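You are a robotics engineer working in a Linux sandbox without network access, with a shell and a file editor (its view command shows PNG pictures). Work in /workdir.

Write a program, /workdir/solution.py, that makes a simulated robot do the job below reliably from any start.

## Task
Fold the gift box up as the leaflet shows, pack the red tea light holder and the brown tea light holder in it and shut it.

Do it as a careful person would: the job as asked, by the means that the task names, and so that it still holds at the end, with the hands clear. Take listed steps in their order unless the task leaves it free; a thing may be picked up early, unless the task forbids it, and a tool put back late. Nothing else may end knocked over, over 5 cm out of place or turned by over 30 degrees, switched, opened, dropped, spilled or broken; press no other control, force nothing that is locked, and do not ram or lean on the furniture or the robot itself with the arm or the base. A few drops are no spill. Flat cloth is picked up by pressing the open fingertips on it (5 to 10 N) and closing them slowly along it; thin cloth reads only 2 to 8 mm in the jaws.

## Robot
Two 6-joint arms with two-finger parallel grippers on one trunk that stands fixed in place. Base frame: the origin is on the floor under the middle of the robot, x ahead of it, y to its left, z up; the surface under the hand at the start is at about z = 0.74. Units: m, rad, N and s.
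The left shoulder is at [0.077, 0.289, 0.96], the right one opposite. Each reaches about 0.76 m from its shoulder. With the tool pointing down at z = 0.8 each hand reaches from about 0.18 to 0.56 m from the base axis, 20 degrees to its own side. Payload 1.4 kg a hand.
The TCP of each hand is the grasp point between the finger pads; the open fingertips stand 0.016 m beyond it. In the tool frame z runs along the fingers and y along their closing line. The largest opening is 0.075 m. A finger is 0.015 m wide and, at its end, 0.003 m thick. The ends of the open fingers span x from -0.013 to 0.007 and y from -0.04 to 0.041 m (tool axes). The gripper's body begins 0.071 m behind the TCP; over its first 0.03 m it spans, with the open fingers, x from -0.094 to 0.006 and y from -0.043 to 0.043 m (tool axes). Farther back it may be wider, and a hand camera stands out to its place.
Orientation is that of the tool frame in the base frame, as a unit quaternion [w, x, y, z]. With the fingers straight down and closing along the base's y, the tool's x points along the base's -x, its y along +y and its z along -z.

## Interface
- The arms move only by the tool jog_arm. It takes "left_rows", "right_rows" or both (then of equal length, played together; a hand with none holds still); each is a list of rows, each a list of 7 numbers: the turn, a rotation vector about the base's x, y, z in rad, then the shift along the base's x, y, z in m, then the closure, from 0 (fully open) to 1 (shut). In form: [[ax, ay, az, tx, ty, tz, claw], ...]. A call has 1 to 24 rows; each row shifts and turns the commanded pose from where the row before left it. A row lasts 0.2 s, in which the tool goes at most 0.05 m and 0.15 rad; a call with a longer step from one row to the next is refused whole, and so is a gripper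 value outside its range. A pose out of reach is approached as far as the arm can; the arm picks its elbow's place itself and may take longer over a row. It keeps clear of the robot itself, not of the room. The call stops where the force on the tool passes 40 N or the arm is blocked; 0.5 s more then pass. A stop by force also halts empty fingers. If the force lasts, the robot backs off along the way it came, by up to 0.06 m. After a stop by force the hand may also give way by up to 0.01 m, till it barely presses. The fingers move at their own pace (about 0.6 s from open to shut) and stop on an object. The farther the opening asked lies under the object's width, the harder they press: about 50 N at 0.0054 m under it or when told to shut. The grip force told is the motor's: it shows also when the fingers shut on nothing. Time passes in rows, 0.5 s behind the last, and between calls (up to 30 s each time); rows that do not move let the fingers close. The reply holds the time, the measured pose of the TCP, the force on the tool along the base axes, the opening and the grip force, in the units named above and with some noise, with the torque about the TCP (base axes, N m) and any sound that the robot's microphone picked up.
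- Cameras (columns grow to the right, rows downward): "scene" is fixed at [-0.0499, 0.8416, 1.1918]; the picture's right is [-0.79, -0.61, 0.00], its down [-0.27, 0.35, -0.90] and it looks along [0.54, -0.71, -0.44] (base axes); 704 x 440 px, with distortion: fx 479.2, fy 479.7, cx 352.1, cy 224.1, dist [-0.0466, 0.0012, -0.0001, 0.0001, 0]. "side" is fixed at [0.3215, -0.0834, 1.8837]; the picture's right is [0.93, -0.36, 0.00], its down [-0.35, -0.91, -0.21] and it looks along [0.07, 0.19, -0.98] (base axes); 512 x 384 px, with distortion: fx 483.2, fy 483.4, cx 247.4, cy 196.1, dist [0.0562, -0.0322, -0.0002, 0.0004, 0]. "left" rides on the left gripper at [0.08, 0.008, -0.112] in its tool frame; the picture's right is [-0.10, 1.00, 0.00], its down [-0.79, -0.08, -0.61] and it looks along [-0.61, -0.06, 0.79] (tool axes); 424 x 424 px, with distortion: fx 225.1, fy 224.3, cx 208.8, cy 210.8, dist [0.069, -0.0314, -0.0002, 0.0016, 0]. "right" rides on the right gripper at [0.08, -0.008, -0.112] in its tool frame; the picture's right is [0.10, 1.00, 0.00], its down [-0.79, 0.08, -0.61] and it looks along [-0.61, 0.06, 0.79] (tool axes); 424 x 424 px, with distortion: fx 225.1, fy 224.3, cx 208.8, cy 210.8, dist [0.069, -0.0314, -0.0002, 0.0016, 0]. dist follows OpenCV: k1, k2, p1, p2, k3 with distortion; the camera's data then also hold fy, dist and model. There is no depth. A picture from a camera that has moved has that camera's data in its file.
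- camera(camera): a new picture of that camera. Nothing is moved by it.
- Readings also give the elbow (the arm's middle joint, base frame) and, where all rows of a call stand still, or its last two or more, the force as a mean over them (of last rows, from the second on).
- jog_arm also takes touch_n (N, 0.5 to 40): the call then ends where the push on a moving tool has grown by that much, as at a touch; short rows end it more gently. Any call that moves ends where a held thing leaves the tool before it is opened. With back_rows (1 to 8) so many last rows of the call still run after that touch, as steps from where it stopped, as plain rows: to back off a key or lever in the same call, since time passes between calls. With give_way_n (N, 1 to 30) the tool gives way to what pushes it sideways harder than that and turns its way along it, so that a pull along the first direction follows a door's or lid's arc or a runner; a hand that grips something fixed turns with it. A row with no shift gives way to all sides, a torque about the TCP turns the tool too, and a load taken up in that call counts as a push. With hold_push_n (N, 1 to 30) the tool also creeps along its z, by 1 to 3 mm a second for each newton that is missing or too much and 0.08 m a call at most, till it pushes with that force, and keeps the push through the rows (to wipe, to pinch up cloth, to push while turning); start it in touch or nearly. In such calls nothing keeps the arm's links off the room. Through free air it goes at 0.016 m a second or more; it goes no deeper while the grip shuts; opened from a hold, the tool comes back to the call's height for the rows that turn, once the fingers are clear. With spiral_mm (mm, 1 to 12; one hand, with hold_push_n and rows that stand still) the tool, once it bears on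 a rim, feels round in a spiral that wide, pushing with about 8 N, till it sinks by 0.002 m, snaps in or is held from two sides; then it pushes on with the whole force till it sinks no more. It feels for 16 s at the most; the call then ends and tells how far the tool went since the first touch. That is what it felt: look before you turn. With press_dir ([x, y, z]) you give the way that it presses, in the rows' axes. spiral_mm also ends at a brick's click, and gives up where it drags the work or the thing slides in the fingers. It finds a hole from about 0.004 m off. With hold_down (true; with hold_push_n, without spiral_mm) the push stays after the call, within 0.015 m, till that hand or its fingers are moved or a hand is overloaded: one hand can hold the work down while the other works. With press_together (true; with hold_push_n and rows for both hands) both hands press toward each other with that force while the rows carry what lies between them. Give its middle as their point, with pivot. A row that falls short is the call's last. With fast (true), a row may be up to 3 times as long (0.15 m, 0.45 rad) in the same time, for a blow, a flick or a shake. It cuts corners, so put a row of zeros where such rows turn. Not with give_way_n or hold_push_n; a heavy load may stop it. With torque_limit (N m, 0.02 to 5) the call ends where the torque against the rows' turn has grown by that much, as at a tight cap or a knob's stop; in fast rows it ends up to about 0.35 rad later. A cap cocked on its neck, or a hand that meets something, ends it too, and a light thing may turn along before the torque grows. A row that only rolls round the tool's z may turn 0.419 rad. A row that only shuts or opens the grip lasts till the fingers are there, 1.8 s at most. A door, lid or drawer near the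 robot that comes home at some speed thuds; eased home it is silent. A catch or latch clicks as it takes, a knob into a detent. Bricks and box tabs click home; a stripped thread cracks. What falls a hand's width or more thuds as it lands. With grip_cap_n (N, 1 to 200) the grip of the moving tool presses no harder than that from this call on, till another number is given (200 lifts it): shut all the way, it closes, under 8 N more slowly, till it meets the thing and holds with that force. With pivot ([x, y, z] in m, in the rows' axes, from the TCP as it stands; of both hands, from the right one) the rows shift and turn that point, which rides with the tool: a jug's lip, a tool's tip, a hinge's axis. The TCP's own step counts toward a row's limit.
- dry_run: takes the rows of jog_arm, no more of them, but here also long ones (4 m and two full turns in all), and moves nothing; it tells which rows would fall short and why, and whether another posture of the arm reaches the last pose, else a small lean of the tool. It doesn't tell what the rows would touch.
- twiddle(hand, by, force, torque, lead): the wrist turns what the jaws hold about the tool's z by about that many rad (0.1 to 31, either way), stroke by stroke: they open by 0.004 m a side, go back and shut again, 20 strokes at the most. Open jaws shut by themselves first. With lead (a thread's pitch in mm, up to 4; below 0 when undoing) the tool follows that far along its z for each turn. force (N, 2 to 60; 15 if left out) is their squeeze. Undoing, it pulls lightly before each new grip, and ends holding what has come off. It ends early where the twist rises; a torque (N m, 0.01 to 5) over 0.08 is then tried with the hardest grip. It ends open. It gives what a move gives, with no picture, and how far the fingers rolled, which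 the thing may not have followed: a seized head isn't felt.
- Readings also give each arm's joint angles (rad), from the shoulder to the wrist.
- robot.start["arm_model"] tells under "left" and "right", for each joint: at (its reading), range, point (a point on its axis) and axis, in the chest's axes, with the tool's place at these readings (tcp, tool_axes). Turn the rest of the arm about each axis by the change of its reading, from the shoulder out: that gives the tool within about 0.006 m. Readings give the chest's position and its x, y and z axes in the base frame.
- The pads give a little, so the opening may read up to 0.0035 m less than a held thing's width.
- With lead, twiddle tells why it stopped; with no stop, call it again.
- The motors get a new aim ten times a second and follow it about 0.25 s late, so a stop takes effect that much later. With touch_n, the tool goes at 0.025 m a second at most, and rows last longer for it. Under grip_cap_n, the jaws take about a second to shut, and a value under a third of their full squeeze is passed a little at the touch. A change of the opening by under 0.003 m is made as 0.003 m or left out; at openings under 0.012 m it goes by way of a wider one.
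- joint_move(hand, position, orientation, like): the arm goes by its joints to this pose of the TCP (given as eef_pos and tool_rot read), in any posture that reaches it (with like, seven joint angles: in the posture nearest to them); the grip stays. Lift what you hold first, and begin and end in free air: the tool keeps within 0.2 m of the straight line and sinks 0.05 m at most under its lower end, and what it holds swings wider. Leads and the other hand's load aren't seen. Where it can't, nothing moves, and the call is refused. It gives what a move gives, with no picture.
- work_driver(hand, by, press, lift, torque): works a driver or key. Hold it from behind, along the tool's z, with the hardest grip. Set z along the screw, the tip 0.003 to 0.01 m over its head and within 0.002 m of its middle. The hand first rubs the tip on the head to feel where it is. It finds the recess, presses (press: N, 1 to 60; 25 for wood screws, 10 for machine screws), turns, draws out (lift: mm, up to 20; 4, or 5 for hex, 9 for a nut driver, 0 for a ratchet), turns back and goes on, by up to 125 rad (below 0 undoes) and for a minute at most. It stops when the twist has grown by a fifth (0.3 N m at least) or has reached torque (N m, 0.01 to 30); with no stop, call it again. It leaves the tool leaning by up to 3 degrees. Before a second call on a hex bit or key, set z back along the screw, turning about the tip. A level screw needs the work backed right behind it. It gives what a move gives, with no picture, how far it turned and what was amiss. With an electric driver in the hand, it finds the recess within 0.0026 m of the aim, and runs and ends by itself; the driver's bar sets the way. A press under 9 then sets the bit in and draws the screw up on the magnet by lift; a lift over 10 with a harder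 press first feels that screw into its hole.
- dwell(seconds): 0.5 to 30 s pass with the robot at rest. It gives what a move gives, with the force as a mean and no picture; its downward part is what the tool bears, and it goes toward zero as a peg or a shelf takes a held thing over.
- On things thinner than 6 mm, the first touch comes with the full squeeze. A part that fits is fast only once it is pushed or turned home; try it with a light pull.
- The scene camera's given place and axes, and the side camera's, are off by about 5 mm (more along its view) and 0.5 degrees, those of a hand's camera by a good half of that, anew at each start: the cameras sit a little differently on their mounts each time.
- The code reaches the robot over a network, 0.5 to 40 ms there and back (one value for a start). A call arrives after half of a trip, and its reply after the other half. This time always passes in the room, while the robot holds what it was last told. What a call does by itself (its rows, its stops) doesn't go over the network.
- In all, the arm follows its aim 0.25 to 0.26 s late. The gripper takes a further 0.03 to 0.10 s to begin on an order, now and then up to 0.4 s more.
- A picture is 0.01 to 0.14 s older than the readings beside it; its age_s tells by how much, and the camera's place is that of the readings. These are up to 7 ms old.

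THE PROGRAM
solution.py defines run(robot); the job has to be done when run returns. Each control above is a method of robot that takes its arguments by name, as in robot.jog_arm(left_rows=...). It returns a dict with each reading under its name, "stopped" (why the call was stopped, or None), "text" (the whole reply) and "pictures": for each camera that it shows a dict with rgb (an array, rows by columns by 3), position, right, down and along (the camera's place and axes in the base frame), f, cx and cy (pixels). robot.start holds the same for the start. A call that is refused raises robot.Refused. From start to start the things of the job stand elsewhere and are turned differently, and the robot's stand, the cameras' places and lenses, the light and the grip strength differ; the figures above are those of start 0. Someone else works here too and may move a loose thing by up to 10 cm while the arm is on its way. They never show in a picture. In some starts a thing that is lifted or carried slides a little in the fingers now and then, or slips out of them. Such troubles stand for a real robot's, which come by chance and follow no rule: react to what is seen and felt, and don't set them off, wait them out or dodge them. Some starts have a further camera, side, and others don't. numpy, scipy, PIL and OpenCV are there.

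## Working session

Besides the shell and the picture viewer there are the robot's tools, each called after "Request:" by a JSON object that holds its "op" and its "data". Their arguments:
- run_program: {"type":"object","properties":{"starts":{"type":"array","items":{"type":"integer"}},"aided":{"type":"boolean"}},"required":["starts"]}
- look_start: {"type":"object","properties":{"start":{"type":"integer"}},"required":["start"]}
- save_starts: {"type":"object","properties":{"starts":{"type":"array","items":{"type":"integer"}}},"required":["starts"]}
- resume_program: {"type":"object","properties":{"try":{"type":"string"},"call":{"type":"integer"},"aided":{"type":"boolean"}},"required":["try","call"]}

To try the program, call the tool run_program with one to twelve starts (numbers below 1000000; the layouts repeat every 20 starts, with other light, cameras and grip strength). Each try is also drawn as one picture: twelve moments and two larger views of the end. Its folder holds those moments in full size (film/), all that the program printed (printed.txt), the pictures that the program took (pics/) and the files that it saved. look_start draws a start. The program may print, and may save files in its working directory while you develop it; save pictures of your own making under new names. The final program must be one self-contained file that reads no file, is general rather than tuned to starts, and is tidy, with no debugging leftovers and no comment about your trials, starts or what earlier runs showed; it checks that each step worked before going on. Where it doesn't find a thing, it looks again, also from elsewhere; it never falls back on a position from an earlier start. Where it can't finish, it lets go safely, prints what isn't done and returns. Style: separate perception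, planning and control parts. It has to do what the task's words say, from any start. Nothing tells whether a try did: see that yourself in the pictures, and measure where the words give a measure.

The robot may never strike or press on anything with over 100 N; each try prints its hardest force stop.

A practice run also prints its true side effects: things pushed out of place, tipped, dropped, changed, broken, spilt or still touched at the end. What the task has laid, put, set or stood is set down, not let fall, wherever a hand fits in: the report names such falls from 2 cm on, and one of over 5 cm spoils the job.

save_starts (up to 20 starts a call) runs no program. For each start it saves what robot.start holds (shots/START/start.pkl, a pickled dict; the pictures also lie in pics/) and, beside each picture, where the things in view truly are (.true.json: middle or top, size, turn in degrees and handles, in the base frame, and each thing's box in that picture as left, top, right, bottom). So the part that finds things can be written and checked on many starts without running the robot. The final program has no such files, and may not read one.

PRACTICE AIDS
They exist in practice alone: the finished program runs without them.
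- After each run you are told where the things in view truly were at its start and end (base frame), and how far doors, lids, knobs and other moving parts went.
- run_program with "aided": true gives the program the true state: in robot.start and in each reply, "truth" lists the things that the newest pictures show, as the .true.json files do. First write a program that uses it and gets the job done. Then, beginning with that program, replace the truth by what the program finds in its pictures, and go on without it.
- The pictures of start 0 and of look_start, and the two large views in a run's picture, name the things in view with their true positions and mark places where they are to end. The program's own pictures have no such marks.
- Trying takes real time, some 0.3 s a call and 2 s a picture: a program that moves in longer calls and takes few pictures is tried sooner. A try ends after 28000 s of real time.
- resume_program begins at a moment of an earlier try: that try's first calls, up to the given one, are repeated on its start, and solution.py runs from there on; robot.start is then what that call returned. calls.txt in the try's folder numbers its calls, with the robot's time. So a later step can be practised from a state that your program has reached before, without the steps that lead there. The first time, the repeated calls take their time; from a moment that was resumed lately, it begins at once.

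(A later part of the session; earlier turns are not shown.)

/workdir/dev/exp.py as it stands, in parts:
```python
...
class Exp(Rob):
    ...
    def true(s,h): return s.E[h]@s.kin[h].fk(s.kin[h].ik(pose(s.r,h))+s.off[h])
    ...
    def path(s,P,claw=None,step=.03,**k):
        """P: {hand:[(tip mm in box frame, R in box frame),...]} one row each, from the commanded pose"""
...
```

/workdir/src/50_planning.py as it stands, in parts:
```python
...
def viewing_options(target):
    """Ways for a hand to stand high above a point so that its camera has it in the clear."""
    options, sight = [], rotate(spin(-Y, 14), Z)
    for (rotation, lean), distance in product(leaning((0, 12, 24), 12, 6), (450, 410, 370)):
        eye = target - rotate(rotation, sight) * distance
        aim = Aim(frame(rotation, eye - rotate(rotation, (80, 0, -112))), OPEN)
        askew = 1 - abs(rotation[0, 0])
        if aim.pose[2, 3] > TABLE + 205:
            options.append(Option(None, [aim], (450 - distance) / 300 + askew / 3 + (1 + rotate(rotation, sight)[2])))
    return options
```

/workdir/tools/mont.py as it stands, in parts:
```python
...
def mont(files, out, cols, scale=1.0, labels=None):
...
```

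```bash
cd /workdir && cat dev/tuck_ok.py dev/harness.py dev/viz.py tools/build.py tools/r tools/mont.py; cat solution.py
```

```text
import sys; sys.path.insert(0,'/workdir/dev')
from harness import *
@guarded
def run(robot):
    j=begin(robot,'043_start15/ck553.pkl');b=j.body;H.cheat=True;H.watch='B D LW RW P'.split()
    rear,front,straddle,tuck=j.keep;T=j.tracker;tuck.roll=40
    site=j.site('back wall')
    hold=straddle.on_lid(site,13,2,0.);hold.opening-=6
    b.move(rear,[hold]*3);both('backed')
    b.glide(front,[b.here(front).backed(25),tuck.on_flap(site,25,60,0,22)],12);both('F ready')
    hold=Aim(b.pose(rear),hold.opening,point=hold.point)
    b.look(front);site=j.site('back wall');g=180-j.elevation()
    b.settle(front,tuck.on_flap(site,g,60,0,6),8);both('near')
    for P in (70,85,100,114,114):
        b.servo({rear:hold,front:tuck.on_flap(site,g-2,P)},6);both('push',g,P)
    snap(front)
    for k in (.35,.7,1,1,1):
        low=hold.moved(frame(origin=-Z*k*(g-5)))
        fa=tuck.on_flap(site,g-2-k*(g-18),P-5*k)
        b.servo({rear:low,front:fa},9);both('down',k)
    snap(front)
    b.glide(front,[b.here(front).backed(45)],8);both('out')
    for dd in (6,10):
        b.servo({rear:low.moved(frame(origin=-Z*dd))},6);both('press',dd)
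    b.wait(10)
    b.glide(rear,[Aim(b.here(rear).pose,OPEN)]*2+[Aim(b.here(rear).raised(70).pose,OPEN)]);both('free')
    b.wait(20);both('later');b.look(front);b.look(rear);mark('shut')
"""dev wrapper: logs calls, truth, overlays; checkpoints for resume"""
import pickle,time,traceback,os,sys
from viz import *
import lib
np.set_printoptions(precision=1,suppress=True,linewidth=200)
class Rec:
    def __init__(s,robot,n=0):
        s.robot=robot;s.start=robot.start;s.Refused=robot.Refused;s.n=n;s.truth={};s.box=None;s.extra=[];s.seen(robot.start)
    def seen(s,r):
        s.fresh=tangles(r.get('truth'));s.truth.update(s.fresh)
        for t in r.get('truth') or []:
            if t['name']=='gift box': s.box=(round(t['centre'][0]*1000),round(t['centre'][1]*1000),round(t['centre'][2]*1000)-741,t['yaw'],t['tilt'])
        std={'stopped','text','clock','truth','pictures','chest position','chest axes','taken','arm_model'}
        s.extra+=[(s.n,k,v) for k,v in r.items() if k not in std and not k.startswith(('left_','right_')) and 'joints allow' not in k]
    def __getattr__(s,name):
        f=getattr(s.robot,name)
        def g(**k):
            s.n+=1;r=f(**k);s.seen(r);return r
        return g
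class H:
    job=None;rec=None;out=None;last='left';looks=[];verbose=False
def p(*a): print(*a,file=H.out,flush=True)
def fmt(a): return f'{a:.1f}' if isinstance(a,(float,np.floating)) else str(a.round(1)) if isinstance(a,np.ndarray) else str(a)
def status():
    b=H.job.body;s=H.last;T=b.tracker;pt=getattr(H,'pt',fingertip(0,0.))
    M=inverse(T.box)@b.pose(s);F=T.box[:3,:3].T@b.force(s,pt);ex=H.rec.extra;H.rec.extra=[]
    return f"{s[0]} {fmt(place(M,pt))} F{F.round().astype(int)} w{b.opening(s):.0f} | "+' '.join(f'{SH[k]}{v:.0f}'+'?'*(k not in H.rec.fresh) for k,v in H.rec.truth.items() if abs(v)>1.5 and (H.watch is None or SH[k] in H.watch))+(f' {ex}'[:150] if ex and 'stops so far' not in str(ex) and 'stopped' not in str(ex) else '')
H.watch=None
def note(*w): p(H.rec.n,*map(fmt,w),'|',status())
lib.note=note
_move=Body.move_together
def move(self,paths,*a,**k):
    H.last=list(paths)[-1];H.pt=paths[H.last][-1].point;H.pts={**getattr(H,'pts',{}),**{s:v[-1].point for s,v in paths.items()}}
    self.__dict__.setdefault('clicks',0)
    try:_move(self,paths,*a,**k)
    except Halted as e: note('HALT',e);raise
    if H.verbose: note('.')
Body.move_together=move
_obs=Tracker.observe
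H.cheat=False
def true_state(T,mm=1.5):
    x,y,_,yaw,_=H.rec.box;T.expect_box(frame(spin(Z,yaw),(x,y,0)),mm,.7)
    for n,v in H.rec.fresh.items(): T.expect_angle(n,v,1)
def observe(self,view,side,reading,mount):
    if H.cheat: true_state(self)
    before=pickle.dumps((self.state,self.covariance));h0=inverse(self.box)@self.hand_pose(side,reading);a0=self.state[self.ANGLES].copy();vague=[n for n in BLANK.names if self.doubt(n)>2]
    q=_obs(self,view,side,reading,mount);h1=inverse(self.box)@self.hand_pose(side,reading);H.last=side
    cv2.imwrite(f'look{H.rec.n:03d}.jpg',overlay(view,self.panel_poses()))
    H.looks.append((H.rec.n,side,view.data,view.usable,reading,mount,before,dict(H.rec.truth),H.rec.box))
    tr=H.rec.truth
    p(H.rec.n,'  look',side[0],f'q{q:.2f} jump',(h1[:3,3]-h0[:3,3]).round().astype(int),' '.join(f'{SH[n]}{self.angle(n):.0f}~{self.doubt(n):.0f}({tr.get(n,np.nan):.0f})' for n in BLANK.names[1:] if n in vague or abs(self.angle(n)-tr.get(n,self.angle(n)))>3),'box',self.state[:2].round().astype(int),f'{np.degrees(self.state[2]):.0f}',H.rec.box)
    return q
Tracker.observe=observe
def mark(tag):
    b=H.job.body;r=b.robot;b.robot=None;rep=b.reply;b.reply={k:v for k,v in rep.items() if k!='pictures'}
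    pickle.dump((H.job,H.rec.n,H.rec.truth),open(f'ck{H.rec.n}.pkl','wb'));b.robot=r;b.reply=rep
    p(H.rec.n,'=== MARK',tag,'t',rep['clock'])
def begin(robot,ck=None):
    H.out=open('out.txt','w');H.rec=Rec(robot)
    if ck:
        H.job,H.rec.n,tr=pickle.load(open('/workdir/runs/'+ck,'rb'));H.job.body.robot=H.rec;H.rec.truth={**tr,**H.rec.truth}
    else: H.job=Job(H.rec)
    return H.job
def guarded(f):
    def run(robot):
        t=time.time()
        try: f(robot)
        except BaseException: p(traceback.format_exc()[-1500:])
        p('wall',round(time.time()-t),'clock',H.job.body.reply['clock'],'n',H.rec.n)
        pickle.dump(H.looks,open('looks.pkl','wb'))
    return run
def cheat(job,front,back):
    x,y,_,yaw,_=H.rec.box;job.tracker.expect_box(frame(spin(Z,yaw),(x,y,0)),3,1);job.planner.room=Room(front,back)
def snap(cam='scene'): 
    r=H.rec.camera(camera=cam);cv2.imwrite(f'snap{H.rec.n:03d}.jpg',r['pictures'][cam]['rgb'][...,::-1])
def both(*w):
    b=H.job.body;T=b.tracker;x,y,_,yaw,tilt=H.rec.box;B=frame(spin(Z,yaw),(x,y,741.5));o=[]
    for s in SIDES:
        pt=H.pts.get(s,fingertip(0,0.));o.append(f"{s[0]}{place(inverse(B)@b.pose(s),pt).round().astype(int)} F{(B[:3,:3].T@b.force(s,pt)).round().astype(int)} w{b.opening(s):.0f}")
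    p(H.rec.n,*map(fmt,w),*o,' '.join(f'{SH[k]}{v:.0f}'+'?'*(k not in H.rec.fresh) for k,v in H.rec.truth.items() if SH[k] in H.watch),H.rec.box)
lib.both=both
from lib import *
import lib
TN={'left side':'near side','right side':'far side','left front ear':'near front ear','right front ear':'far front ear','left back ear':'near back ear','right back ear':'far back ear','front wall':'front wall','wall top':'wall top','inner wall':'inner wall','back wall':'back wall','lid':'lid','left lid wing':'near wing','right lid wing':'far wing','lid flap':'flap'}
SH=dict(zip(TN.values(),'L R LF RF LB RB F T I B D LW RW P'.split()))
def tangles(tr): return {TN[t['name'][9:]]:t['now'] for t in tr or [] if t['name'][9:] in TN}
def overlay(view,poses,z=2,mask=True):
    im=view.rgb.copy()
    if mask: im[view.usable==0]=im[view.usable==0]*.6+(0,0,60)
    im=cv2.resize(im.astype(np.uint8)[...,::-1],None,fx=z,fy=z,interpolation=cv2.INTER_CUBIC).copy()
    e=Edges(view,poses);f,_=e.match(2.)
    for p,k,o in zip(e.pixel,e.kind,f):
        c=[(0,255,0),(255,255,0),(255,0,255),(255,128,0),(0,255,255)][k] if o else (0,0,255)
        cv2.circle(im,tuple(int(x) for x in (p+.5)*z),1,c,-1)
    return im
def tile(ims,cols,path='/workdir/view/a.png'):
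    h=max(i.shape[0] for i in ims);w=max(i.shape[1] for i in ims);ims=[cv2.copyMakeBorder(i,0,h-i.shape[0],0,w-i.shape[1],0) for i in ims]
    ims+=[ims[0]*0]*(-len(ims)%cols);cv2.imwrite(path,np.vstack([np.hstack(ims[i:i+cols]) for i in range(0,len(ims),cols)]))
"""build.py [driver]: concatenates src/*.py -> dev/lib.py ; with 'final' also -> solution.py"""
import glob,sys
s=''.join(open(f).read() for f in sorted(glob.glob('/workdir/src/*.py')))
open('/workdir/dev/lib.py','w').write(s)
if len(sys.argv)>1 and sys.argv[1]=='final': open('/workdir/solution.py','w').write(s)
#!/bin/bash
/workdir/tools/o $1 | sed 's/\[([0-9]*, .stops.*//' | cut -c1-${2:-230}
import sys, cv2, numpy as np
def mont(files, out, cols, scale=1.0, labels=None):
    ims=[cv2.imread(f) if isinstance(f,str) else f for f in files]
    ims=[cv2.resize(i,None,fx=scale,fy=scale,interpolation=cv2.INTER_AREA if scale<1 else cv2.INTER_CUBIC) for i in ims]
    h=max(i.shape[0] for i in ims); w=max(i.shape[1] for i in ims)
    rows=(len(ims)+cols-1)//cols
    M=np.zeros((rows*h,cols*w,3),np.uint8)
    for k,i in enumerate(ims):
        i=i.copy()
        if labels: cv2.putText(i,str(labels[k]),(4,16),0,0.5,(0,255,255),1)
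        M[k//cols*h:k//cols*h+i.shape[0],k%cols*w:k%cols*w+i.shape[1]]=i
    cv2.imwrite(out,M)
if __name__=='__main__':
    fs=sys.argv[4:]
    mont(fs,sys.argv[1],int(sys.argv[2]),float(sys.argv[3]),[f.split('/')[-1][:-4] for f in fs])
import sys; sys.path.insert(0,'/workdir/dev')
from harness import *
class R0:
    front=0
    def clearance(s,p): return np.minimum(p[...,2]-TABLE-150,(455-p[...,0])*.93+(p[...,2]-TABLE)*.37)
@guarded
def run(robot):
    j=begin(robot);b=j.body;j.planner.room=R0();out=[]
    for side,way in (('right',-1),('left',1)):
        for x,y in ((250,60),(440,60),(440,340),(250,400)):
            plan=j.planner.choose(viewing_options(np.array([x,y*way,TABLE])),sides=[side])
            b.travel(side,plan.work.aims[0]);v,m=b.view(side)
            p(side,x,y,round(plan.merit,2),plan.work.aims[0].pose[:3,3],plan.work.aims[0].pose[:3,2]*10,plan.work.aims[0].pose[:3,0]*10)
            out.append((side,v.data,v.usable,b.reading(side),m,b.reply.get('truth')))
    pickle.dump((robot.start,out,H.rec.camera(camera='scene')),open('survey.pkl','wb'))
```

```bash
cd /workdir && ls runs/048_start10/pics | head -40; cat runs/048_start10/out.txt; python3 tools/mont.py view/a.png 4 1.0 runs/048_start10/pics/*_right.png runs/048_start10/pics/*_left.png
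```

```text
000_left.json
000_left.png
000_right.json
000_right.png
000_scene.json
000_scene.png
000_side.json
000_side.png
004_right.json
004_right.png
008_right.json
008_right.png
011_right.json
011_right.png
014_right.json
014_right.png
018_left.json
018_left.png
022_left.json
022_left.png
025_left.json
025_left.png
028_left.json
028_left.png
029_scene.json
029_scene.png
right 250 60 0.94 [ 162.6 -127.1 1046.7] [ 3.5  2.  -9.1] [ 9.4 -0.4  3.5]
right 440 60 0.78 [ 301.7 -111.  1030.7] [ 3.5  2.  -9.1] [-8.3  5.2 -2. ]
right 440 340 0.78 [ 338.2 -382.1 1046.7] [ 3.5  2.  -9.1] [4.4 8.3 3.5]
right 250 400 0.7 [ 240.5 -400.   987. ] [  0.   0. -10.] [-10.   0.   0.]
left 250 60 0.94 [ 162.6  127.1 1046.7] [ 3.5 -2.  -9.1] [9.4 0.4 3.5]
left 440 60 0.78 [ 301.7  111.  1030.7] [ 3.5 -2.  -9.1] [-8.3 -5.2 -2. ]
left 440 340 0.78 [ 338.2  297.9 1046.7] [ 3.5  2.  -9.1] [4.4 8.3 3.5]
left 250 400 0.7 [240.5 400.  987. ] [  0.   0. -10.] [-10.   0.   0.]
wall 21 clock 52.4 n 21
```

View /workdir/view/a.png

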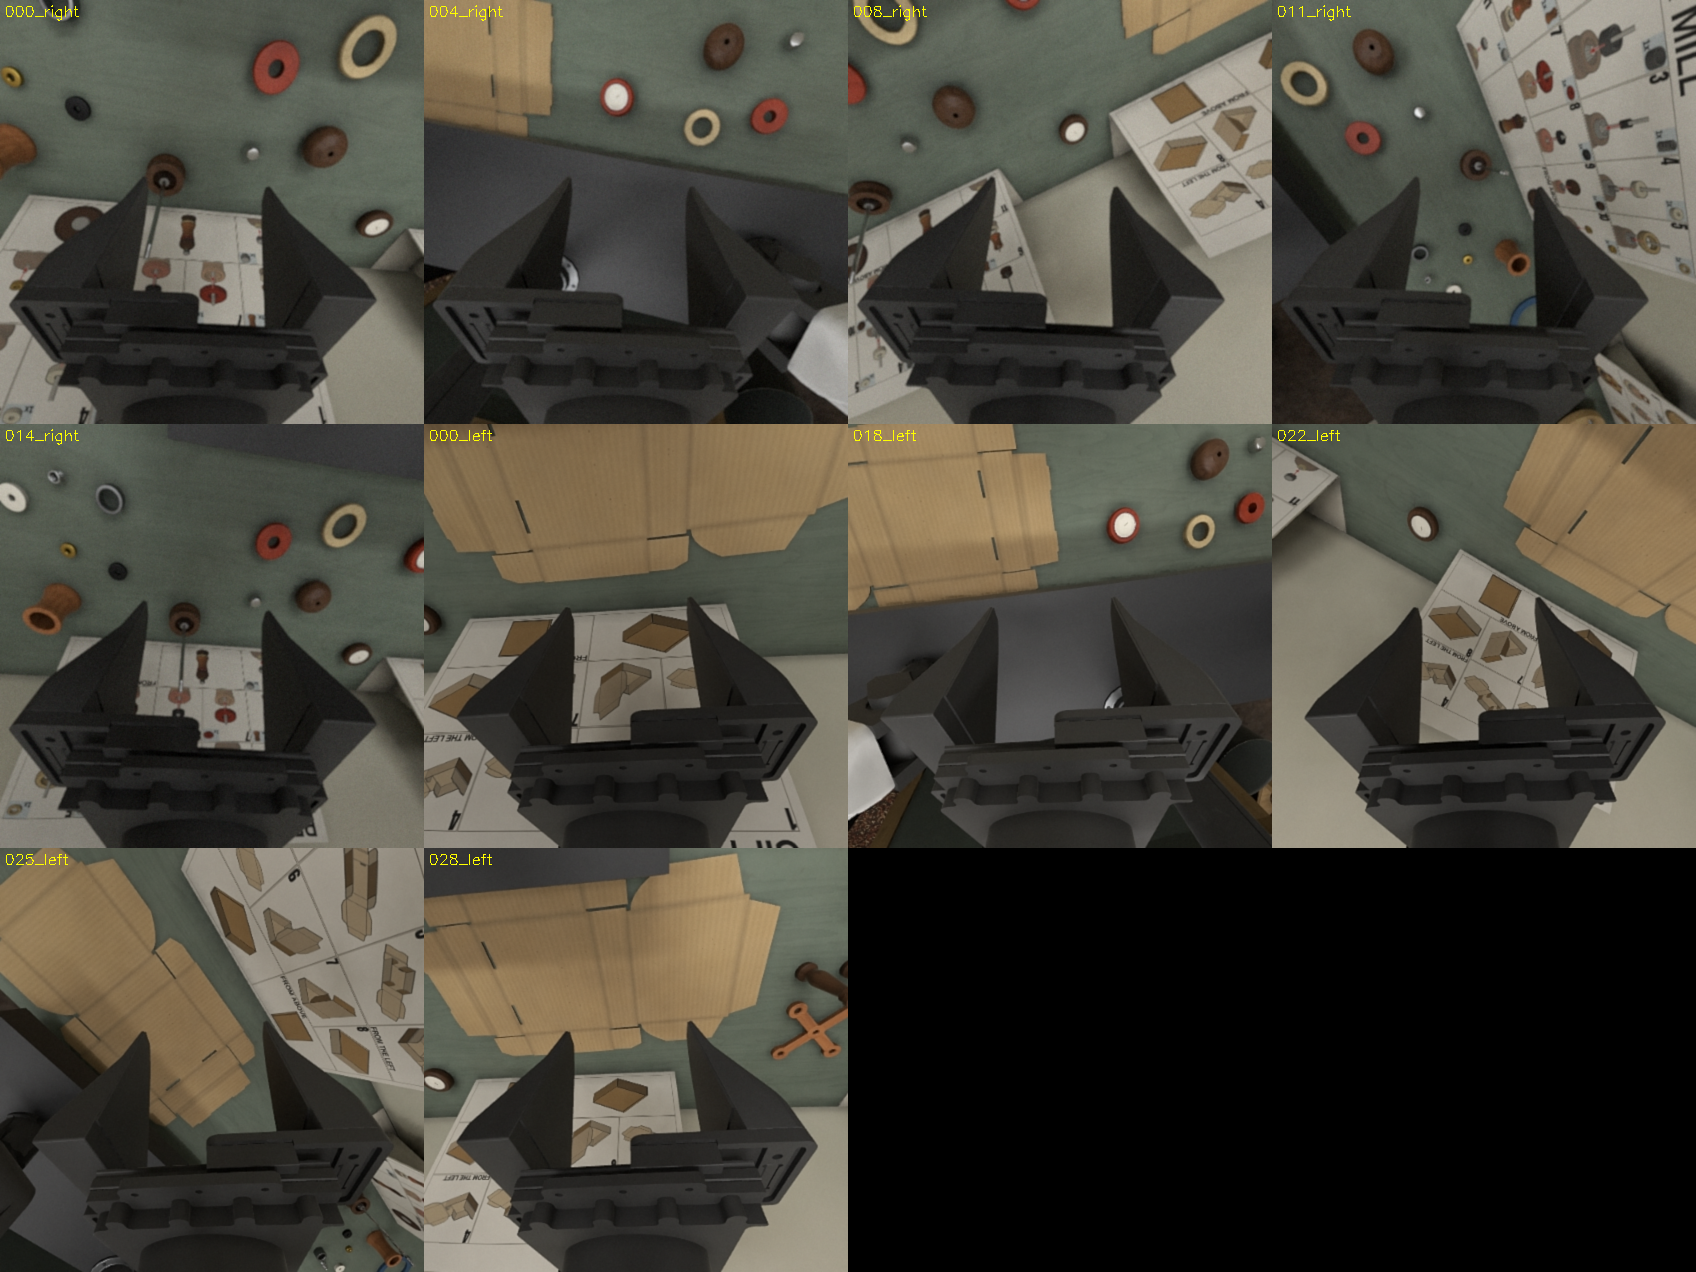

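```bash
cd /workdir && python3 - <<'E'
import sys; sys.path.insert(0,'tools')
from mont import mont
import glob
fs=[sorted(glob.glob(f'shots/{i}/pics/*scene.png'))[0] for i in range(20)]
mont(fs,'view/a.png',4,0.62,list(range(20)))
E
ls shots/0 shots/0/pics; python3 -c "
import json;d=json.load(open('/workdir/shots/0/pics/000_scene.true.json'));print(len(d));
for t in d: print(t)" | cut -c1-260 | head -60
```

```text
shots/0:
pics
start.pkl

shots/0/pics:
000_left.json
000_left.png
000_left.true.json
000_right.json
000_right.png
000_right.true.json
000_scene.json
000_scene.png
000_scene.true.json
000_side.json
000_side.png
000_side.true.json
2
time_s
things
```

View /workdir/view/a.png

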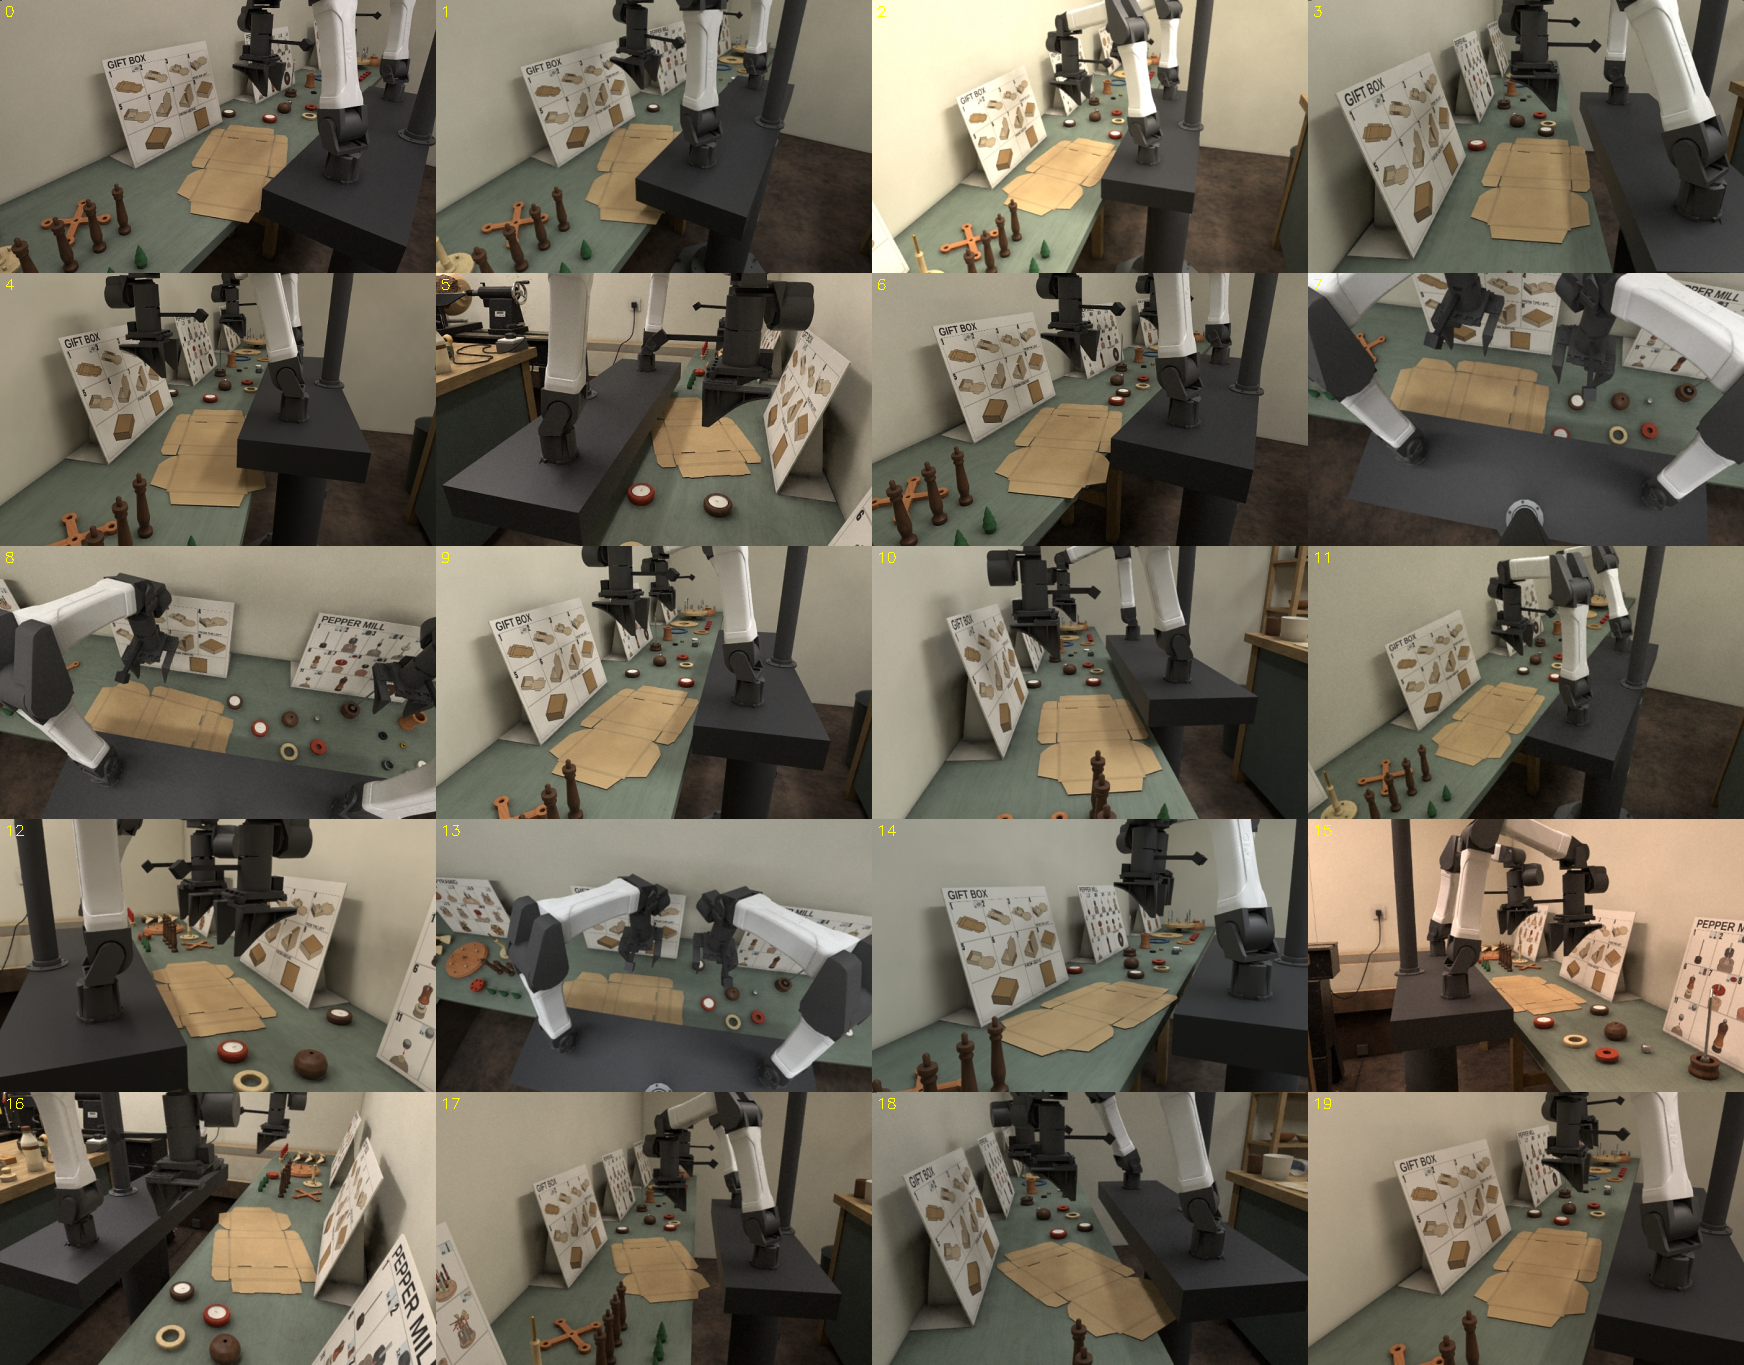

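```bash
cd /workdir && python3 - <<'E'
import json,glob,collections
c=collections.Counter()
for f in glob.glob('shots/*/pics/*.true.json'):
    for t in json.load(open(f))['things']: c[t['name']]+=1
print([k for k in c if not k.startswith('gift box ')])
for t in json.load(open('shots/0/pics/000_side.true.json'))['things']:
    if 'holder' in t['name'] or 'tea' in t['name']: print(t)
E
sed -i 's/askew = 1 - abs(rotation\[0, 0\])/askew = 1 + rotation[0, 0]/' src/50_planning.py && sed -i 's/((250,60),(440,60),(440,340),(250,400))/((250,60),(480,60),(480,340),(250,420))/' solution.py && python3 tools/build.py
```

```text
['gift box', 'tea light holder', 'maple band', 'mill head', 'mill collar', 'mill foot', 'mill knob', 'pepper mill leaflet', 'pyramid post', 'turned tree', 'top cross', 'mill barrel']
{'name': 'tea light holder', 'centre': [0.436, -0.12, 0.749], 'size': [0.057, 0.057, 0.019], 'yaw': 142.0, 'tilt': 0, 'foot_top_z': [0.74, 0.759], 'box': [290, 284, 316, 309]}
{'name': 'tea light holder', 'centre': [0.593, -0.068, 0.749], 'size': [0.057, 0.057, 0.019], 'yaw': -109.0, 'tilt': 0, 'foot_top_z': [0.74, 0.759], 'box': [345, 238, 371, 263]}
```

Request:
{"op": "run_program", "data": {"starts": [20,23,25,28,34,38], "aided": true}}

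```text
start 20: the program ran to its end; ended at 27 s after 17 calls; force stops 0; side effects: none; picture: runs/049_start20/film.png
truly, at the start (base frame, m): gift box middle [0.386, 0.145, 0.741], turned 23.0 degrees; tea light holder middle [0.436, -0.12, 0.749], turned 142.0 degrees; gift box inside top [0.385, 0.147, 0.743], turned 23.0 degrees; tea light holder middle [0.593, -0.068, 0.749], turned -109.0 degrees; gift box left front ear middle [0.326, 0.003, 0.741], turned to -0.0 degrees (shut 90.0, open 0.0); maple band middle [0.325, -0.243, 0.746], turned -90.0 degrees; gift box left side middle [0.284, 0.101, 0.741], turned to 0.0 degrees (shut 90.0, open 0.0); mill head middle [0.435, -0.243, 0.759], turned -90.0 degrees; gift box inner wall middle [0.449, -0.002, 0.741], turned to 0.0 degrees (shut 90.0, open 0.0); gift box wall top middle [0.438, 0.023, 0.741], turned to -0.0 degrees (shut 90.0, open 0.0); gift box left back ear middle [0.243, 0.198, 0.741], turned to 0.0 degrees (shut 90.0, open 0.0); gift box front wall middle [0.427, 0.048, 0.741], turned to -0.0 degrees (shut 90.0, open 0.0); gift box back wall middle [0.344, 0.242, 0.741], turned to -0.0 degrees (shut 90.0, open 0.0); mill collar middle [0.355, -0.338, 0.748], turned -90.0 degrees; gift box right side middle [0.487, 0.189, 0.741], turned to 0.0 degrees (shut 90.0, open 0.0); gift box left lid wing middle [0.211, 0.298, 0.741], turned to 0.0 degrees (shut 90.0, open 0.0)
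truly, at the end (base frame, m): gift box middle [0.386, 0.145, 0.741], turned 23.0 degrees; tea light holder middle [0.436, -0.12, 0.749], turned 142.0 degrees; gift box inside top [0.385, 0.147, 0.743], turned 23.0 degrees; tea light holder middle [0.593, -0.068, 0.749], turned -109.0 degrees; gift box lid flap middle [0.266, 0.423, 0.741], turned to 0.0 degrees (shut 90.0, open 0.0); gift box left lid wing middle [0.211, 0.298, 0.741], turned to 0.0 degrees (shut 90.0, open 0.0); gift box lid middle [0.304, 0.335, 0.741], turned to -0.0 degrees (shut 90.0, open 0.0); mill collar middle [0.355, -0.338, 0.748], turned -90.0 degrees; gift box left back ear middle [0.243, 0.198, 0.741], turned to 0.0 degrees (shut 90.0, open 0.0); maple band middle [0.325, -0.243, 0.746], turned -90.0 degrees; gift box right lid wing middle [0.395, 0.377, 0.741], turned to 0.0 degrees (shut 90.0, open 0.0); gift box back wall middle [0.344, 0.242, 0.741], turned to -0.0 degrees (shut 90.0, open 0.0); pyramid post middle [0.39, 0.592, 0.8], turned -90.0 degrees; turned tree middle [0.295, 0.627, 0.765], turned -90.0 degrees; mill knob middle [0.455, -0.338, 0.75], turned -90.0 degrees; mill head middle [0.435, -0.243, 0.759], turned -90.0 degrees
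truly, parts that move: gift box left front ear turns from 90 (shut) to 0 (open) degrees: -0 at the start, -0 to -0 on the way, -0 at the end; gift box left side turns from 90 (shut) to 0 (open) degrees: 0 at the start, 0 to 0 on the way, 0 at the end; gift box inner wall turns from 90 (shut) to 0 (open) degrees: 0 at the start, 0 to 0 on the way, 0 at the end; gift box wall top turns from 90 (shut) to 0 (open) degrees: -0 at the start, -0 to -0 on the way, -0 at the end; gift box left back ear turns from 90 (shut) to 0 (open) degrees: 0 at the start, 0 to 0 on the way, 0 at the end; gift box front wall turns from 90 (shut) to 0 (open) degrees: -0 at the start, -0 to -0 on the way, -0 at the end; gift box back wall turns from 90 (shut) to 0 (open) degrees: -0 at the start, -0 to -0 on the way, -0 at the end; gift box right side turns from 90 (shut) to 0 (open) degrees: 0 at the start, 0 to 0 on the way, 0 at the end

start 23: the program ran to its end; ended at 31 s after 18 calls; force stops 0; side effects: none; picture: runs/049_start23/film.png
truly, at the start (base frame, m): gift box middle [0.308, -0.083, 0.741], turned -3.0 degrees; tea light holder middle [0.494, -0.187, 0.749], turned -13.0 degrees; gift box inside top [0.308, -0.081, 0.743], turned -3.0 degrees; tea light holder middle [0.284, -0.315, 0.749], turned 104.0 degrees; gift box back wall middle [0.314, 0.023, 0.741], turned to -0.0 degrees (shut 90.0, open 0.0); mill head middle [0.385, -0.393, 0.759], turned -90.0 degrees; maple band middle [0.275, -0.393, 0.746], turned -90.0 degrees; gift box left back ear middle [0.204, 0.029, 0.741], turned to 0.0 degrees (shut 90.0, open 0.0); gift box inner wall middle [0.298, -0.242, 0.741], turned to 0.0 degrees (shut 90.0, open 0.0); gift box left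 side middle [0.197, -0.076, 0.741], turned to 0.0 degrees (shut 90.0, open 0.0); gift box wall top middle [0.3, -0.215, 0.741], turned to -0.0 degrees (shut 90.0, open 0.0); gift box lid middle [0.32, 0.123, 0.741], turned to 0.0 degrees (shut 90.0, open 0.0); gift box front wall middle [0.301, -0.188, 0.741], turned to -0.0 degrees (shut 90.0, open 0.0); gift box right back ear middle [0.424, 0.016, 0.741], turned to 0.0 degrees (shut 90.0, open 0.0); gift box left lid wing middle [0.22, 0.133, 0.741], turned to 0.0 degrees (shut 90.0, open 0.0); gift box right side middle [0.418, -0.089, 0.741], turned to 0.0 degrees (shut 90.0, open 0.0)
truly, at the end (base frame, m): gift box middle [0.308, -0.083, 0.741], turned -3.0 degrees; tea light holder middle [0.494, -0.187, 0.749], turned -13.0 degrees; gift box inside top [0.308, -0.081, 0.743], turned -3.0 degrees; tea light holder middle [0.284, -0.315, 0.749], turned 104.0 degrees; pyramid post middle [0.34, 0.442, 0.8], turned -90.0 degrees; turned tree middle [0.245, 0.477, 0.765], turned -90.0 degrees; maple band middle [0.275, -0.393, 0.746], turned -90.0 degrees; pyramid post middle [0.34, 0.502, 0.8], turned -90.0 degrees; turned tree middle [0.245, 0.537, 0.765], turned -90.0 degrees; mill collar middle [0.305, -0.488, 0.748], turned -90.0 degrees; pyramid post middle [0.34, 0.562, 0.8], turned -90.0 degrees; mill head middle [0.385, -0.393, 0.759], turned -90.0 degrees; gift box inner wall middle [0.298, -0.242, 0.741], turned to 0.0 degrees (shut 90.0, open 0.0); turned tree middle [0.245, 0.597, 0.765], turned -90.0 degrees; gift box left front ear middle [0.191, -0.183, 0.741], turned to -0.0 degrees (shut 90.0, open 0.0); gift box wall top middle [0.3, -0.215, 0.741], turned to -0.0 degrees (shut 90.0, open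 0.0)
truly, parts that move: gift box back wall turns from 90 (shut) to 0 (open) degrees: -0 at the start, -0 to -0 on the way, -0 at the end; gift box left back ear turns from 90 (shut) to 0 (open) degrees: 0 at the start, 0 to 0 on the way, 0 at the end; gift box inner wall turns from 90 (shut) to 0 (open) degrees: 0 at the start, 0 to 0 on the way, 0 at the end; gift box left side turns from 90 (shut) to 0 (open) degrees: 0 at the start, 0 to 0 on the way, 0 at the end; gift box wall top turns from 90 (shut) to 0 (open) degrees: -0 at the start, -0 to -0 on the way, -0 at the end; gift box lid turns from 90 (shut) to 0 (open) degrees: 0 at the start, 0 to 0 on the way, 0 at the end; gift box front wall turns from 90 (shut) to 0 (open) degrees: -0 at the start, -0 to -0 on the way, -0 at the end; gift box right back ear turns from 90 (shut) to 0 (open) degrees: 0 at the start, 0 to 0 on the way, 0 at the end

start 25: the program ran to its end; ended at 27 s after 17 calls; force stops 0; side effects: none; picture: runs/049_start25/film.png
truly, at the start (base frame, m): gift box middle [0.285, 0.052, 0.741], turned 20.0 degrees; tea light holder middle [0.197, -0.238, 0.749], turned 79.0 degrees; gift box inside top [0.285, 0.053, 0.743], turned 20.0 degrees; tea light holder middle [0.354, -0.233, 0.749], turned 151.0 degrees; gift box left side middle [0.181, 0.015, 0.741], turned to 0.0 degrees (shut 90.0, open 0.0); gift box back wall middle [0.25, 0.151, 0.741], turned to -0.0 degrees (shut 90.0, open 0.0); gift box front wall middle [0.321, -0.048, 0.741], turned to -0.0 degrees (shut 90.0, open 0.0); gift box right side middle [0.39, 0.088, 0.741], turned to 0.0 degrees (shut 90.0, open 0.0); gift box wall top middle [0.33, -0.074, 0.741], turned to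 -0.0 degrees (shut 90.0, open 0.0); gift box left back ear middle [0.146, 0.114, 0.741], turned to 0.0 degrees (shut 90.0, open 0.0); gift box left front ear middle [0.217, -0.087, 0.741], turned to -0.0 degrees (shut 90.0, open 0.0); gift box right back ear middle [0.354, 0.188, 0.741], turned to 0.0 degrees (shut 90.0, open 0.0); gift box inner wall middle [0.339, -0.099, 0.741], turned to 0.0 degrees (shut 90.0, open 0.0); gift box right front ear middle [0.425, -0.013, 0.741], turned to -0.0 degrees (shut 90.0, open 0.0); gift box leaflet middle [0.533, 0.052, 0.887], turned -90.0 degrees; mill head middle [0.335, -0.393, 0.759], turned -90.0 degrees
truly, at the end (base frame, m): gift box middle [0.285, 0.052, 0.741], turned 20.0 degrees; tea light holder middle [0.197, -0.238, 0.749], turned 79.0 degrees; gift box inside top [0.285, 0.053, 0.743], turned 20.0 degrees; tea light holder middle [0.354, -0.233, 0.749], turned 151.0 degrees; pyramid post middle [0.29, 0.442, 0.8], turned -90.0 degrees; turned tree middle [0.195, 0.477, 0.765], turned -90.0 degrees; maple band middle [0.225, -0.393, 0.746], turned -90.0 degrees; pyramid post middle [0.29, 0.502, 0.8], turned -90.0 degrees; gift box lid flap middle [0.184, 0.336, 0.741], turned to 0.0 degrees (shut 90.0, open 0.0); mill collar middle [0.255, -0.488, 0.748], turned -90.0 degrees; turned tree middle [0.195, 0.537, 0.765], turned -90.0 degrees; mill head middle [0.335, -0.393, 0.759], turned -90.0 degrees; pyramid post middle [0.29, 0.562, 0.8], turned -90.0 degrees; gift box lid middle [0.216, 0.246, 0.741], turned to -0.0 degrees (shut 90.0, open 0.0); gift box right lid wing middle [0.31, 0.282, 0.741], turned to 0.0 degrees (shut 90.0, open 0.0); turned tree middle [0.195, 0.597, 0.765], turned -90.0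 degrees
truly, parts that move: gift box left side turns from 90 (shut) to 0 (open) degrees: 0 at the start, 0 to 0 on the way, 0 at the end; gift box back wall turns from 90 (shut) to 0 (open) degrees: -0 at the start, -0 to -0 on the way, -0 at the end; gift box front wall turns from 90 (shut) to 0 (open) degrees: -0 at the start, -0 to -0 on the way, -0 at the end; gift box right side turns from 90 (shut) to 0 (open) degrees: 0 at the start, 0 to 0 on the way, 0 at the end; gift box wall top turns from 90 (shut) to 0 (open) degrees: -0 at the start, -0 to -0 on the way, -0 at the end; gift box left back ear turns from 90 (shut) to 0 (open) degrees: 0 at the start, 0 to 0 on the way, 0 at the end; gift box left front ear turns from 90 (shut) to 0 (open) degrees: -0 at the start, -0 to -0 on the way, -0 at the end; gift box right back ear turns from 90 (shut) to 0 (open) degrees: 0 at the start, 0 to 0 on the way, 0 at the end

start 28: the program ran to its end; ended at 27 s after 17 calls; force stops 0; side effects: none; picture: runs/049_start28/film.png
truly, at the start (base frame, m): gift box middle [0.25, 0.188, 0.741], turned -7.0 degrees; tea light holder middle [0.288, -0.094, 0.749], turned 89.0 degrees; gift box inside top [0.25, 0.19, 0.743], turned -7.0 degrees; tea light holder middle [0.373, 0.003, 0.749], turned 103.0 degrees; gift box leaflet middle [0.531, 0.255, 0.887], turned -91.0 degrees; gift box inner wall middle [0.23, 0.029, 0.741], turned to 0.0 degrees (shut 90.0, open 0.0); gift box wall top middle [0.233, 0.056, 0.741], turned to -0.0 degrees (shut 90.0, open 0.0); gift box right back ear middle [0.372, 0.279, 0.741], turned to 0.0 degrees (shut 90.0, open 0.0); gift box back wall middle [0.262, 0.293, 0.741], turned to -0.0 degrees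 (shut 90.0, open 0.0); gift box front wall middle [0.237, 0.083, 0.741], turned to -0.0 degrees (shut 90.0, open 0.0); gift box right front ear middle [0.346, 0.068, 0.741], turned to -0.0 degrees (shut 90.0, open 0.0); gift box right lid wing middle [0.375, 0.384, 0.741], turned to 0.0 degrees (shut 90.0, open 0.0); gift box right side middle [0.359, 0.175, 0.741], turned to 0.0 degrees (shut 90.0, open 0.0); gift box lid middle [0.274, 0.393, 0.741], turned to 0.0 degrees (shut 90.0, open 0.0); mill head middle [0.335, -0.193, 0.759], turned -90.0 degrees; maple band middle [0.225, -0.193, 0.746], turned -90.0 degrees
truly, at the end (base frame, m): gift box middle [0.25, 0.188, 0.741], turned -7.0 degrees; tea light holder middle [0.288, -0.094, 0.749], turned 89.0 degrees; gift box inside top [0.25, 0.19, 0.743], turned -7.0 degrees; tea light holder middle [0.373, 0.003, 0.749], turned 103.0 degrees; gift box left lid wing middle [0.175, 0.408, 0.741], turned to 0.0 degrees (shut 90.0, open 0.0); gift box left back ear middle [0.153, 0.306, 0.741], turned to 0.0 degrees (shut 90.0, open 0.0); gift box lid middle [0.274, 0.393, 0.741], turned to 0.0 degrees (shut 90.0, open 0.0); mill collar middle [0.255, -0.288, 0.748], turned -90.0 degrees; gift box back wall middle [0.262, 0.293, 0.741], turned to -0.0 degrees (shut 90.0, open 0.0); gift box lid flap middle [0.286, 0.488, 0.741], turned to 0.0 degrees (shut 90.0, open 0.0); gift box left side middle [0.14, 0.201, 0.741], turned to 0.0 degrees (shut 90.0, open 0.0); gift box right lid wing middle [0.375, 0.384, 0.741], turned to 0.0 degrees (shut 90.0, open 0.0); mill knob middle [0.355, -0.288, 0.75], turned -90.0 degrees; maple band middle [0.225, -0.193, 0.746], turned -90.0 degrees; mill foot middle [0.405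, -0.408, 0.827], turned -90.0 degrees; gift box right back ear middle [0.372, 0.279, 0.741], turned to 0.0 degrees (shut 90.0, open 0.0)
truly, parts that move: gift box inner wall turns from 90 (shut) to 0 (open) degrees: 0 at the start, 0 to 0 on the way, 0 at the end; gift box wall top turns from 90 (shut) to 0 (open) degrees: -0 at the start, -0 to -0 on the way, -0 at the end; gift box right back ear turns from 90 (shut) to 0 (open) degrees: 0 at the start, 0 to 0 on the way, 0 at the end; gift box back wall turns from 90 (shut) to 0 (open) degrees: -0 at the start, -0 to -0 on the way, -0 at the end; gift box front wall turns from 90 (shut) to 0 (open) degrees: -0 at the start, -0 to -0 on the way, -0 at the end; gift box right front ear turns from 90 (shut) to 0 (open) degrees: -0 at the start, -0 to -0 on the way, -0 at the end; gift box right lid wing turns from 90 (shut) to 0 (open) degrees: 0 at the start, 0 to 0 on the way, 0 at the end; gift box right side turns from 90 (shut) to 0 (open) degrees: 0 at the start, 0 to 0 on the way, 0 at the end

start 34: the program ran to its end; ended at 27 s after 17 calls; force stops 0; side effects: none; picture: runs/049_start34/film.png
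truly, at the start (base frame, m): gift box middle [0.378, 0.092, 0.741], turned -14.0 degrees; tea light holder middle [0.598, -0.157, 0.749], turned -108.0 degrees; gift box inside top [0.378, 0.093, 0.743], turned -14.0 degrees; tea light holder middle [0.385, -0.173, 0.749], turned -91.0 degrees; maple band middle [0.325, -0.293, 0.746], turned -90.0 degrees; mill head middle [0.435, -0.293, 0.759], turned -90.0 degrees; gift box inner wall middle [0.34, -0.064, 0.741], turned to 0.0 degrees (shut 90.0, open 0.0); gift box left side middle [0.27, 0.118, 0.741], turned to 0.0 degrees (shut 90.0, open 0.0); gift box left front ear middle [0.245, 0.013, 0.741], turned to -0.0 degrees (shut 90.0, open 0.0); gift box wall top middle [0.346, -0.038, 0.741], turned to -0.0 degrees (shut 90.0, open 0.0); mill collar middle [0.355, -0.388, 0.748], turned -90.0 degrees; gift box front wall middle [0.353, -0.011, 0.741], turned to -0.0 degrees (shut 90.0, open 0.0); gift box right front ear middle [0.46, -0.039, 0.741], turned to -0.0 degrees (shut 90.0, open 0.0); gift box left back ear middle [0.295, 0.22, 0.741], turned to 0.0 degrees (shut 90.0, open 0.0); mill knob middle [0.455, -0.388, 0.75], turned -90.0 degrees; gift box back wall middle [0.403, 0.195, 0.741], turned to -0.0 degrees (shut 90.0, open 0.0)
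truly, at the end (base frame, m): gift box middle [0.378, 0.092, 0.741], turned -14.0 degrees; tea light holder middle [0.598, -0.157, 0.749], turned -108.0 degrees; gift box inside top [0.378, 0.093, 0.743], turned -14.0 degrees; tea light holder middle [0.385, -0.173, 0.749], turned -91.0 degrees; gift box left lid wing middle [0.329, 0.319, 0.741], turned to 0.0 degrees (shut 90.0, open 0.0); mill collar middle [0.355, -0.388, 0.748], turned -90.0 degrees; maple band middle [0.325, -0.293, 0.746], turned -90.0 degrees; turned tree middle [0.295, 0.577, 0.765], turned -90.0 degrees; pyramid post middle [0.39, 0.542, 0.8], turned -90.0 degrees; gift box left back ear middle [0.295, 0.22, 0.741], turned to 0.0 degrees (shut 90.0, open 0.0); pyramid post middle [0.39, 0.602, 0.8], turned -90.0 degrees; turned tree middle [0.295, 0.637, 0.765], turned -90.0 degrees; gift box lid middle [0.426, 0.292, 0.741], turned to 0.0 degrees (shut 90.0, open 0.0); gift box lid flap middle [0.449, 0.385, 0.741], turned to 0.0 degrees (shut 90.0, open 0.0); mill head middle [0.435, -0.293, 0.759], turned -90.0 degrees; mill knob middle [0.455, -0.388, 0.75], turned -90.0 degrees
truly, parts that move: gift box inner wall turns from 90 (shut) to 0 (open) degrees: 0 at the start, 0 to 0 on the way, 0 at the end; gift box left side turns from 90 (shut) to 0 (open) degrees: 0 at the start, 0 to 0 on the way, 0 at the end; gift box left front ear turns from 90 (shut) to 0 (open) degrees: -0 at the start, -0 to -0 on the way, -0 at the end; gift box wall top turns from 90 (shut) to 0 (open) degrees: -0 at the start, -0 to -0 on the way, -0 at the end; gift box front wall turns from 90 (shut) to 0 (open) degrees: -0 at the start, -0 to -0 on the way, -0 at the end; gift box right front ear turns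 from 90 (shut) to 0 (open) degrees: -0 at the start, -0 to -0 on the way, -0 at the end; gift box left back ear turns from 90 (shut) to 0 (open) degrees: 0 at the start, 0 to 0 on the way, 0 at the end; gift box back wall turns from 90 (shut) to 0 (open) degrees: -0 at the start, -0 to -0 on the way, -0 at the end

start 38: the program ran to its end; ended at 26 s after 17 calls; force stops 0; side effects: none; picture: runs/049_start38/film.png
truly, at the start (base frame, m): gift box middle [0.334, 0.097, 0.741], turned 33.0 degrees; tea light holder middle [0.339, -0.146, 0.749], turned -133.0 degrees; gift box inside top [0.334, 0.098, 0.743], turned 33.0 degrees; tea light holder middle [0.245, -0.201, 0.749], turned -9.0 degrees; gift box back wall middle [0.278, 0.186, 0.741], turned to -0.0 degrees (shut 90.0, open 0.0); gift box left side middle [0.241, 0.037, 0.741], turned to 0.0 degrees (shut 90.0, open 0.0); gift box right side middle [0.428, 0.156, 0.741], turned to 0.0 degrees (shut 90.0, open 0.0); gift box left back ear middle [0.185, 0.126, 0.741], turned to 0.0 degrees (shut 90.0, open 0.0); gift box front wall middle [0.391, 0.007, 0.741], turned to -0.0 degrees (shut 90.0, open 0.0); gift box right back ear middle [0.371, 0.245, 0.741], turned to 0.0 degrees (shut 90.0, open 0.0); gift box wall top middle [0.406, -0.016, 0.741], turned to -0.0 degrees (shut 90.0, open 0.0); gift box left front ear middle [0.299, -0.053, 0.741], turned to -0.0 degrees (shut 90.0, open 0.0); gift box lid middle [0.224, 0.271, 0.741], turned to -0.0 degrees (shut 90.0, open 0.0); gift box right front ear middle [0.485, 0.066, 0.741], turned to -0.0 degrees (shut 90.0, open 0.0); gift box leaflet middle [0.584, 0.111, 0.887], turned -90.0 degrees; gift box inner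 wall middle [0.421, -0.038, 0.741], turned to -0.0 degrees (shut 90.0, open 0.0)
truly, at the end (base frame, m): gift box middle [0.334, 0.097, 0.741], turned 33.0 degrees; tea light holder middle [0.339, -0.146, 0.749], turned -133.0 degrees; gift box inside top [0.334, 0.098, 0.743], turned 33.0 degrees; tea light holder middle [0.245, -0.201, 0.749], turned -9.0 degrees; gift box lid flap middle [0.172, 0.351, 0.741], turned to 0.0 degrees (shut 90.0, open 0.0); maple band middle [0.275, -0.343, 0.746], turned -90.0 degrees; pyramid post middle [0.34, 0.492, 0.8], turned -90.0 degrees; mill collar middle [0.305, -0.438, 0.748], turned -90.0 degrees; turned tree middle [0.245, 0.527, 0.765], turned -90.0 degrees; gift box lid middle [0.224, 0.271, 0.741], turned to -0.0 degrees (shut 90.0, open 0.0); gift box right lid wing middle [0.307, 0.327, 0.741], turned to 0.0 degrees (shut 90.0, open 0.0); pyramid post middle [0.34, 0.552, 0.8], turned -90.0 degrees; turned tree middle [0.245, 0.587, 0.765], turned -90.0 degrees; mill head middle [0.385, -0.343, 0.759], turned -90.0 degrees; mill knob middle [0.405, -0.438, 0.75], turned -90.0 degrees; pyramid post middle [0.34, 0.612, 0.8], turned -90.0 degrees
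truly, parts that move: gift box back wall turns from 90 (shut) to 0 (open) degrees: -0 at the start, -0 to -0 on the way, -0 at the end; gift box left side turns from 90 (shut) to 0 (open) degrees: 0 at the start, 0 to 0 on the way, 0 at the end; gift box right side turns from 90 (shut) to 0 (open) degrees: 0 at the start, 0 to 0 on the way, 0 at the end; gift box left back ear turns from 90 (shut) to 0 (open) degrees: 0 at the start, 0 to 0 on the way, 0 at the end; gift box front wall turns from 90 (shut) to 0 (open) degrees: -0 at the start, -0 to -0 on the way, -0 at the end; gift box right back ear turns from 90 (shut) to 0 (open) degrees: 0 at the start, 0 to 0 on the way, 0 at the end; gift box wall top turns from 90 (shut) to 0 (open) degrees: -0 at the start, -0 to -0 on the way, -0 at the end; gift box left front ear turns from 90 (shut) to 0 (open) degrees: -0 at the start, -0 to -0 on the way, -0 at the end
```

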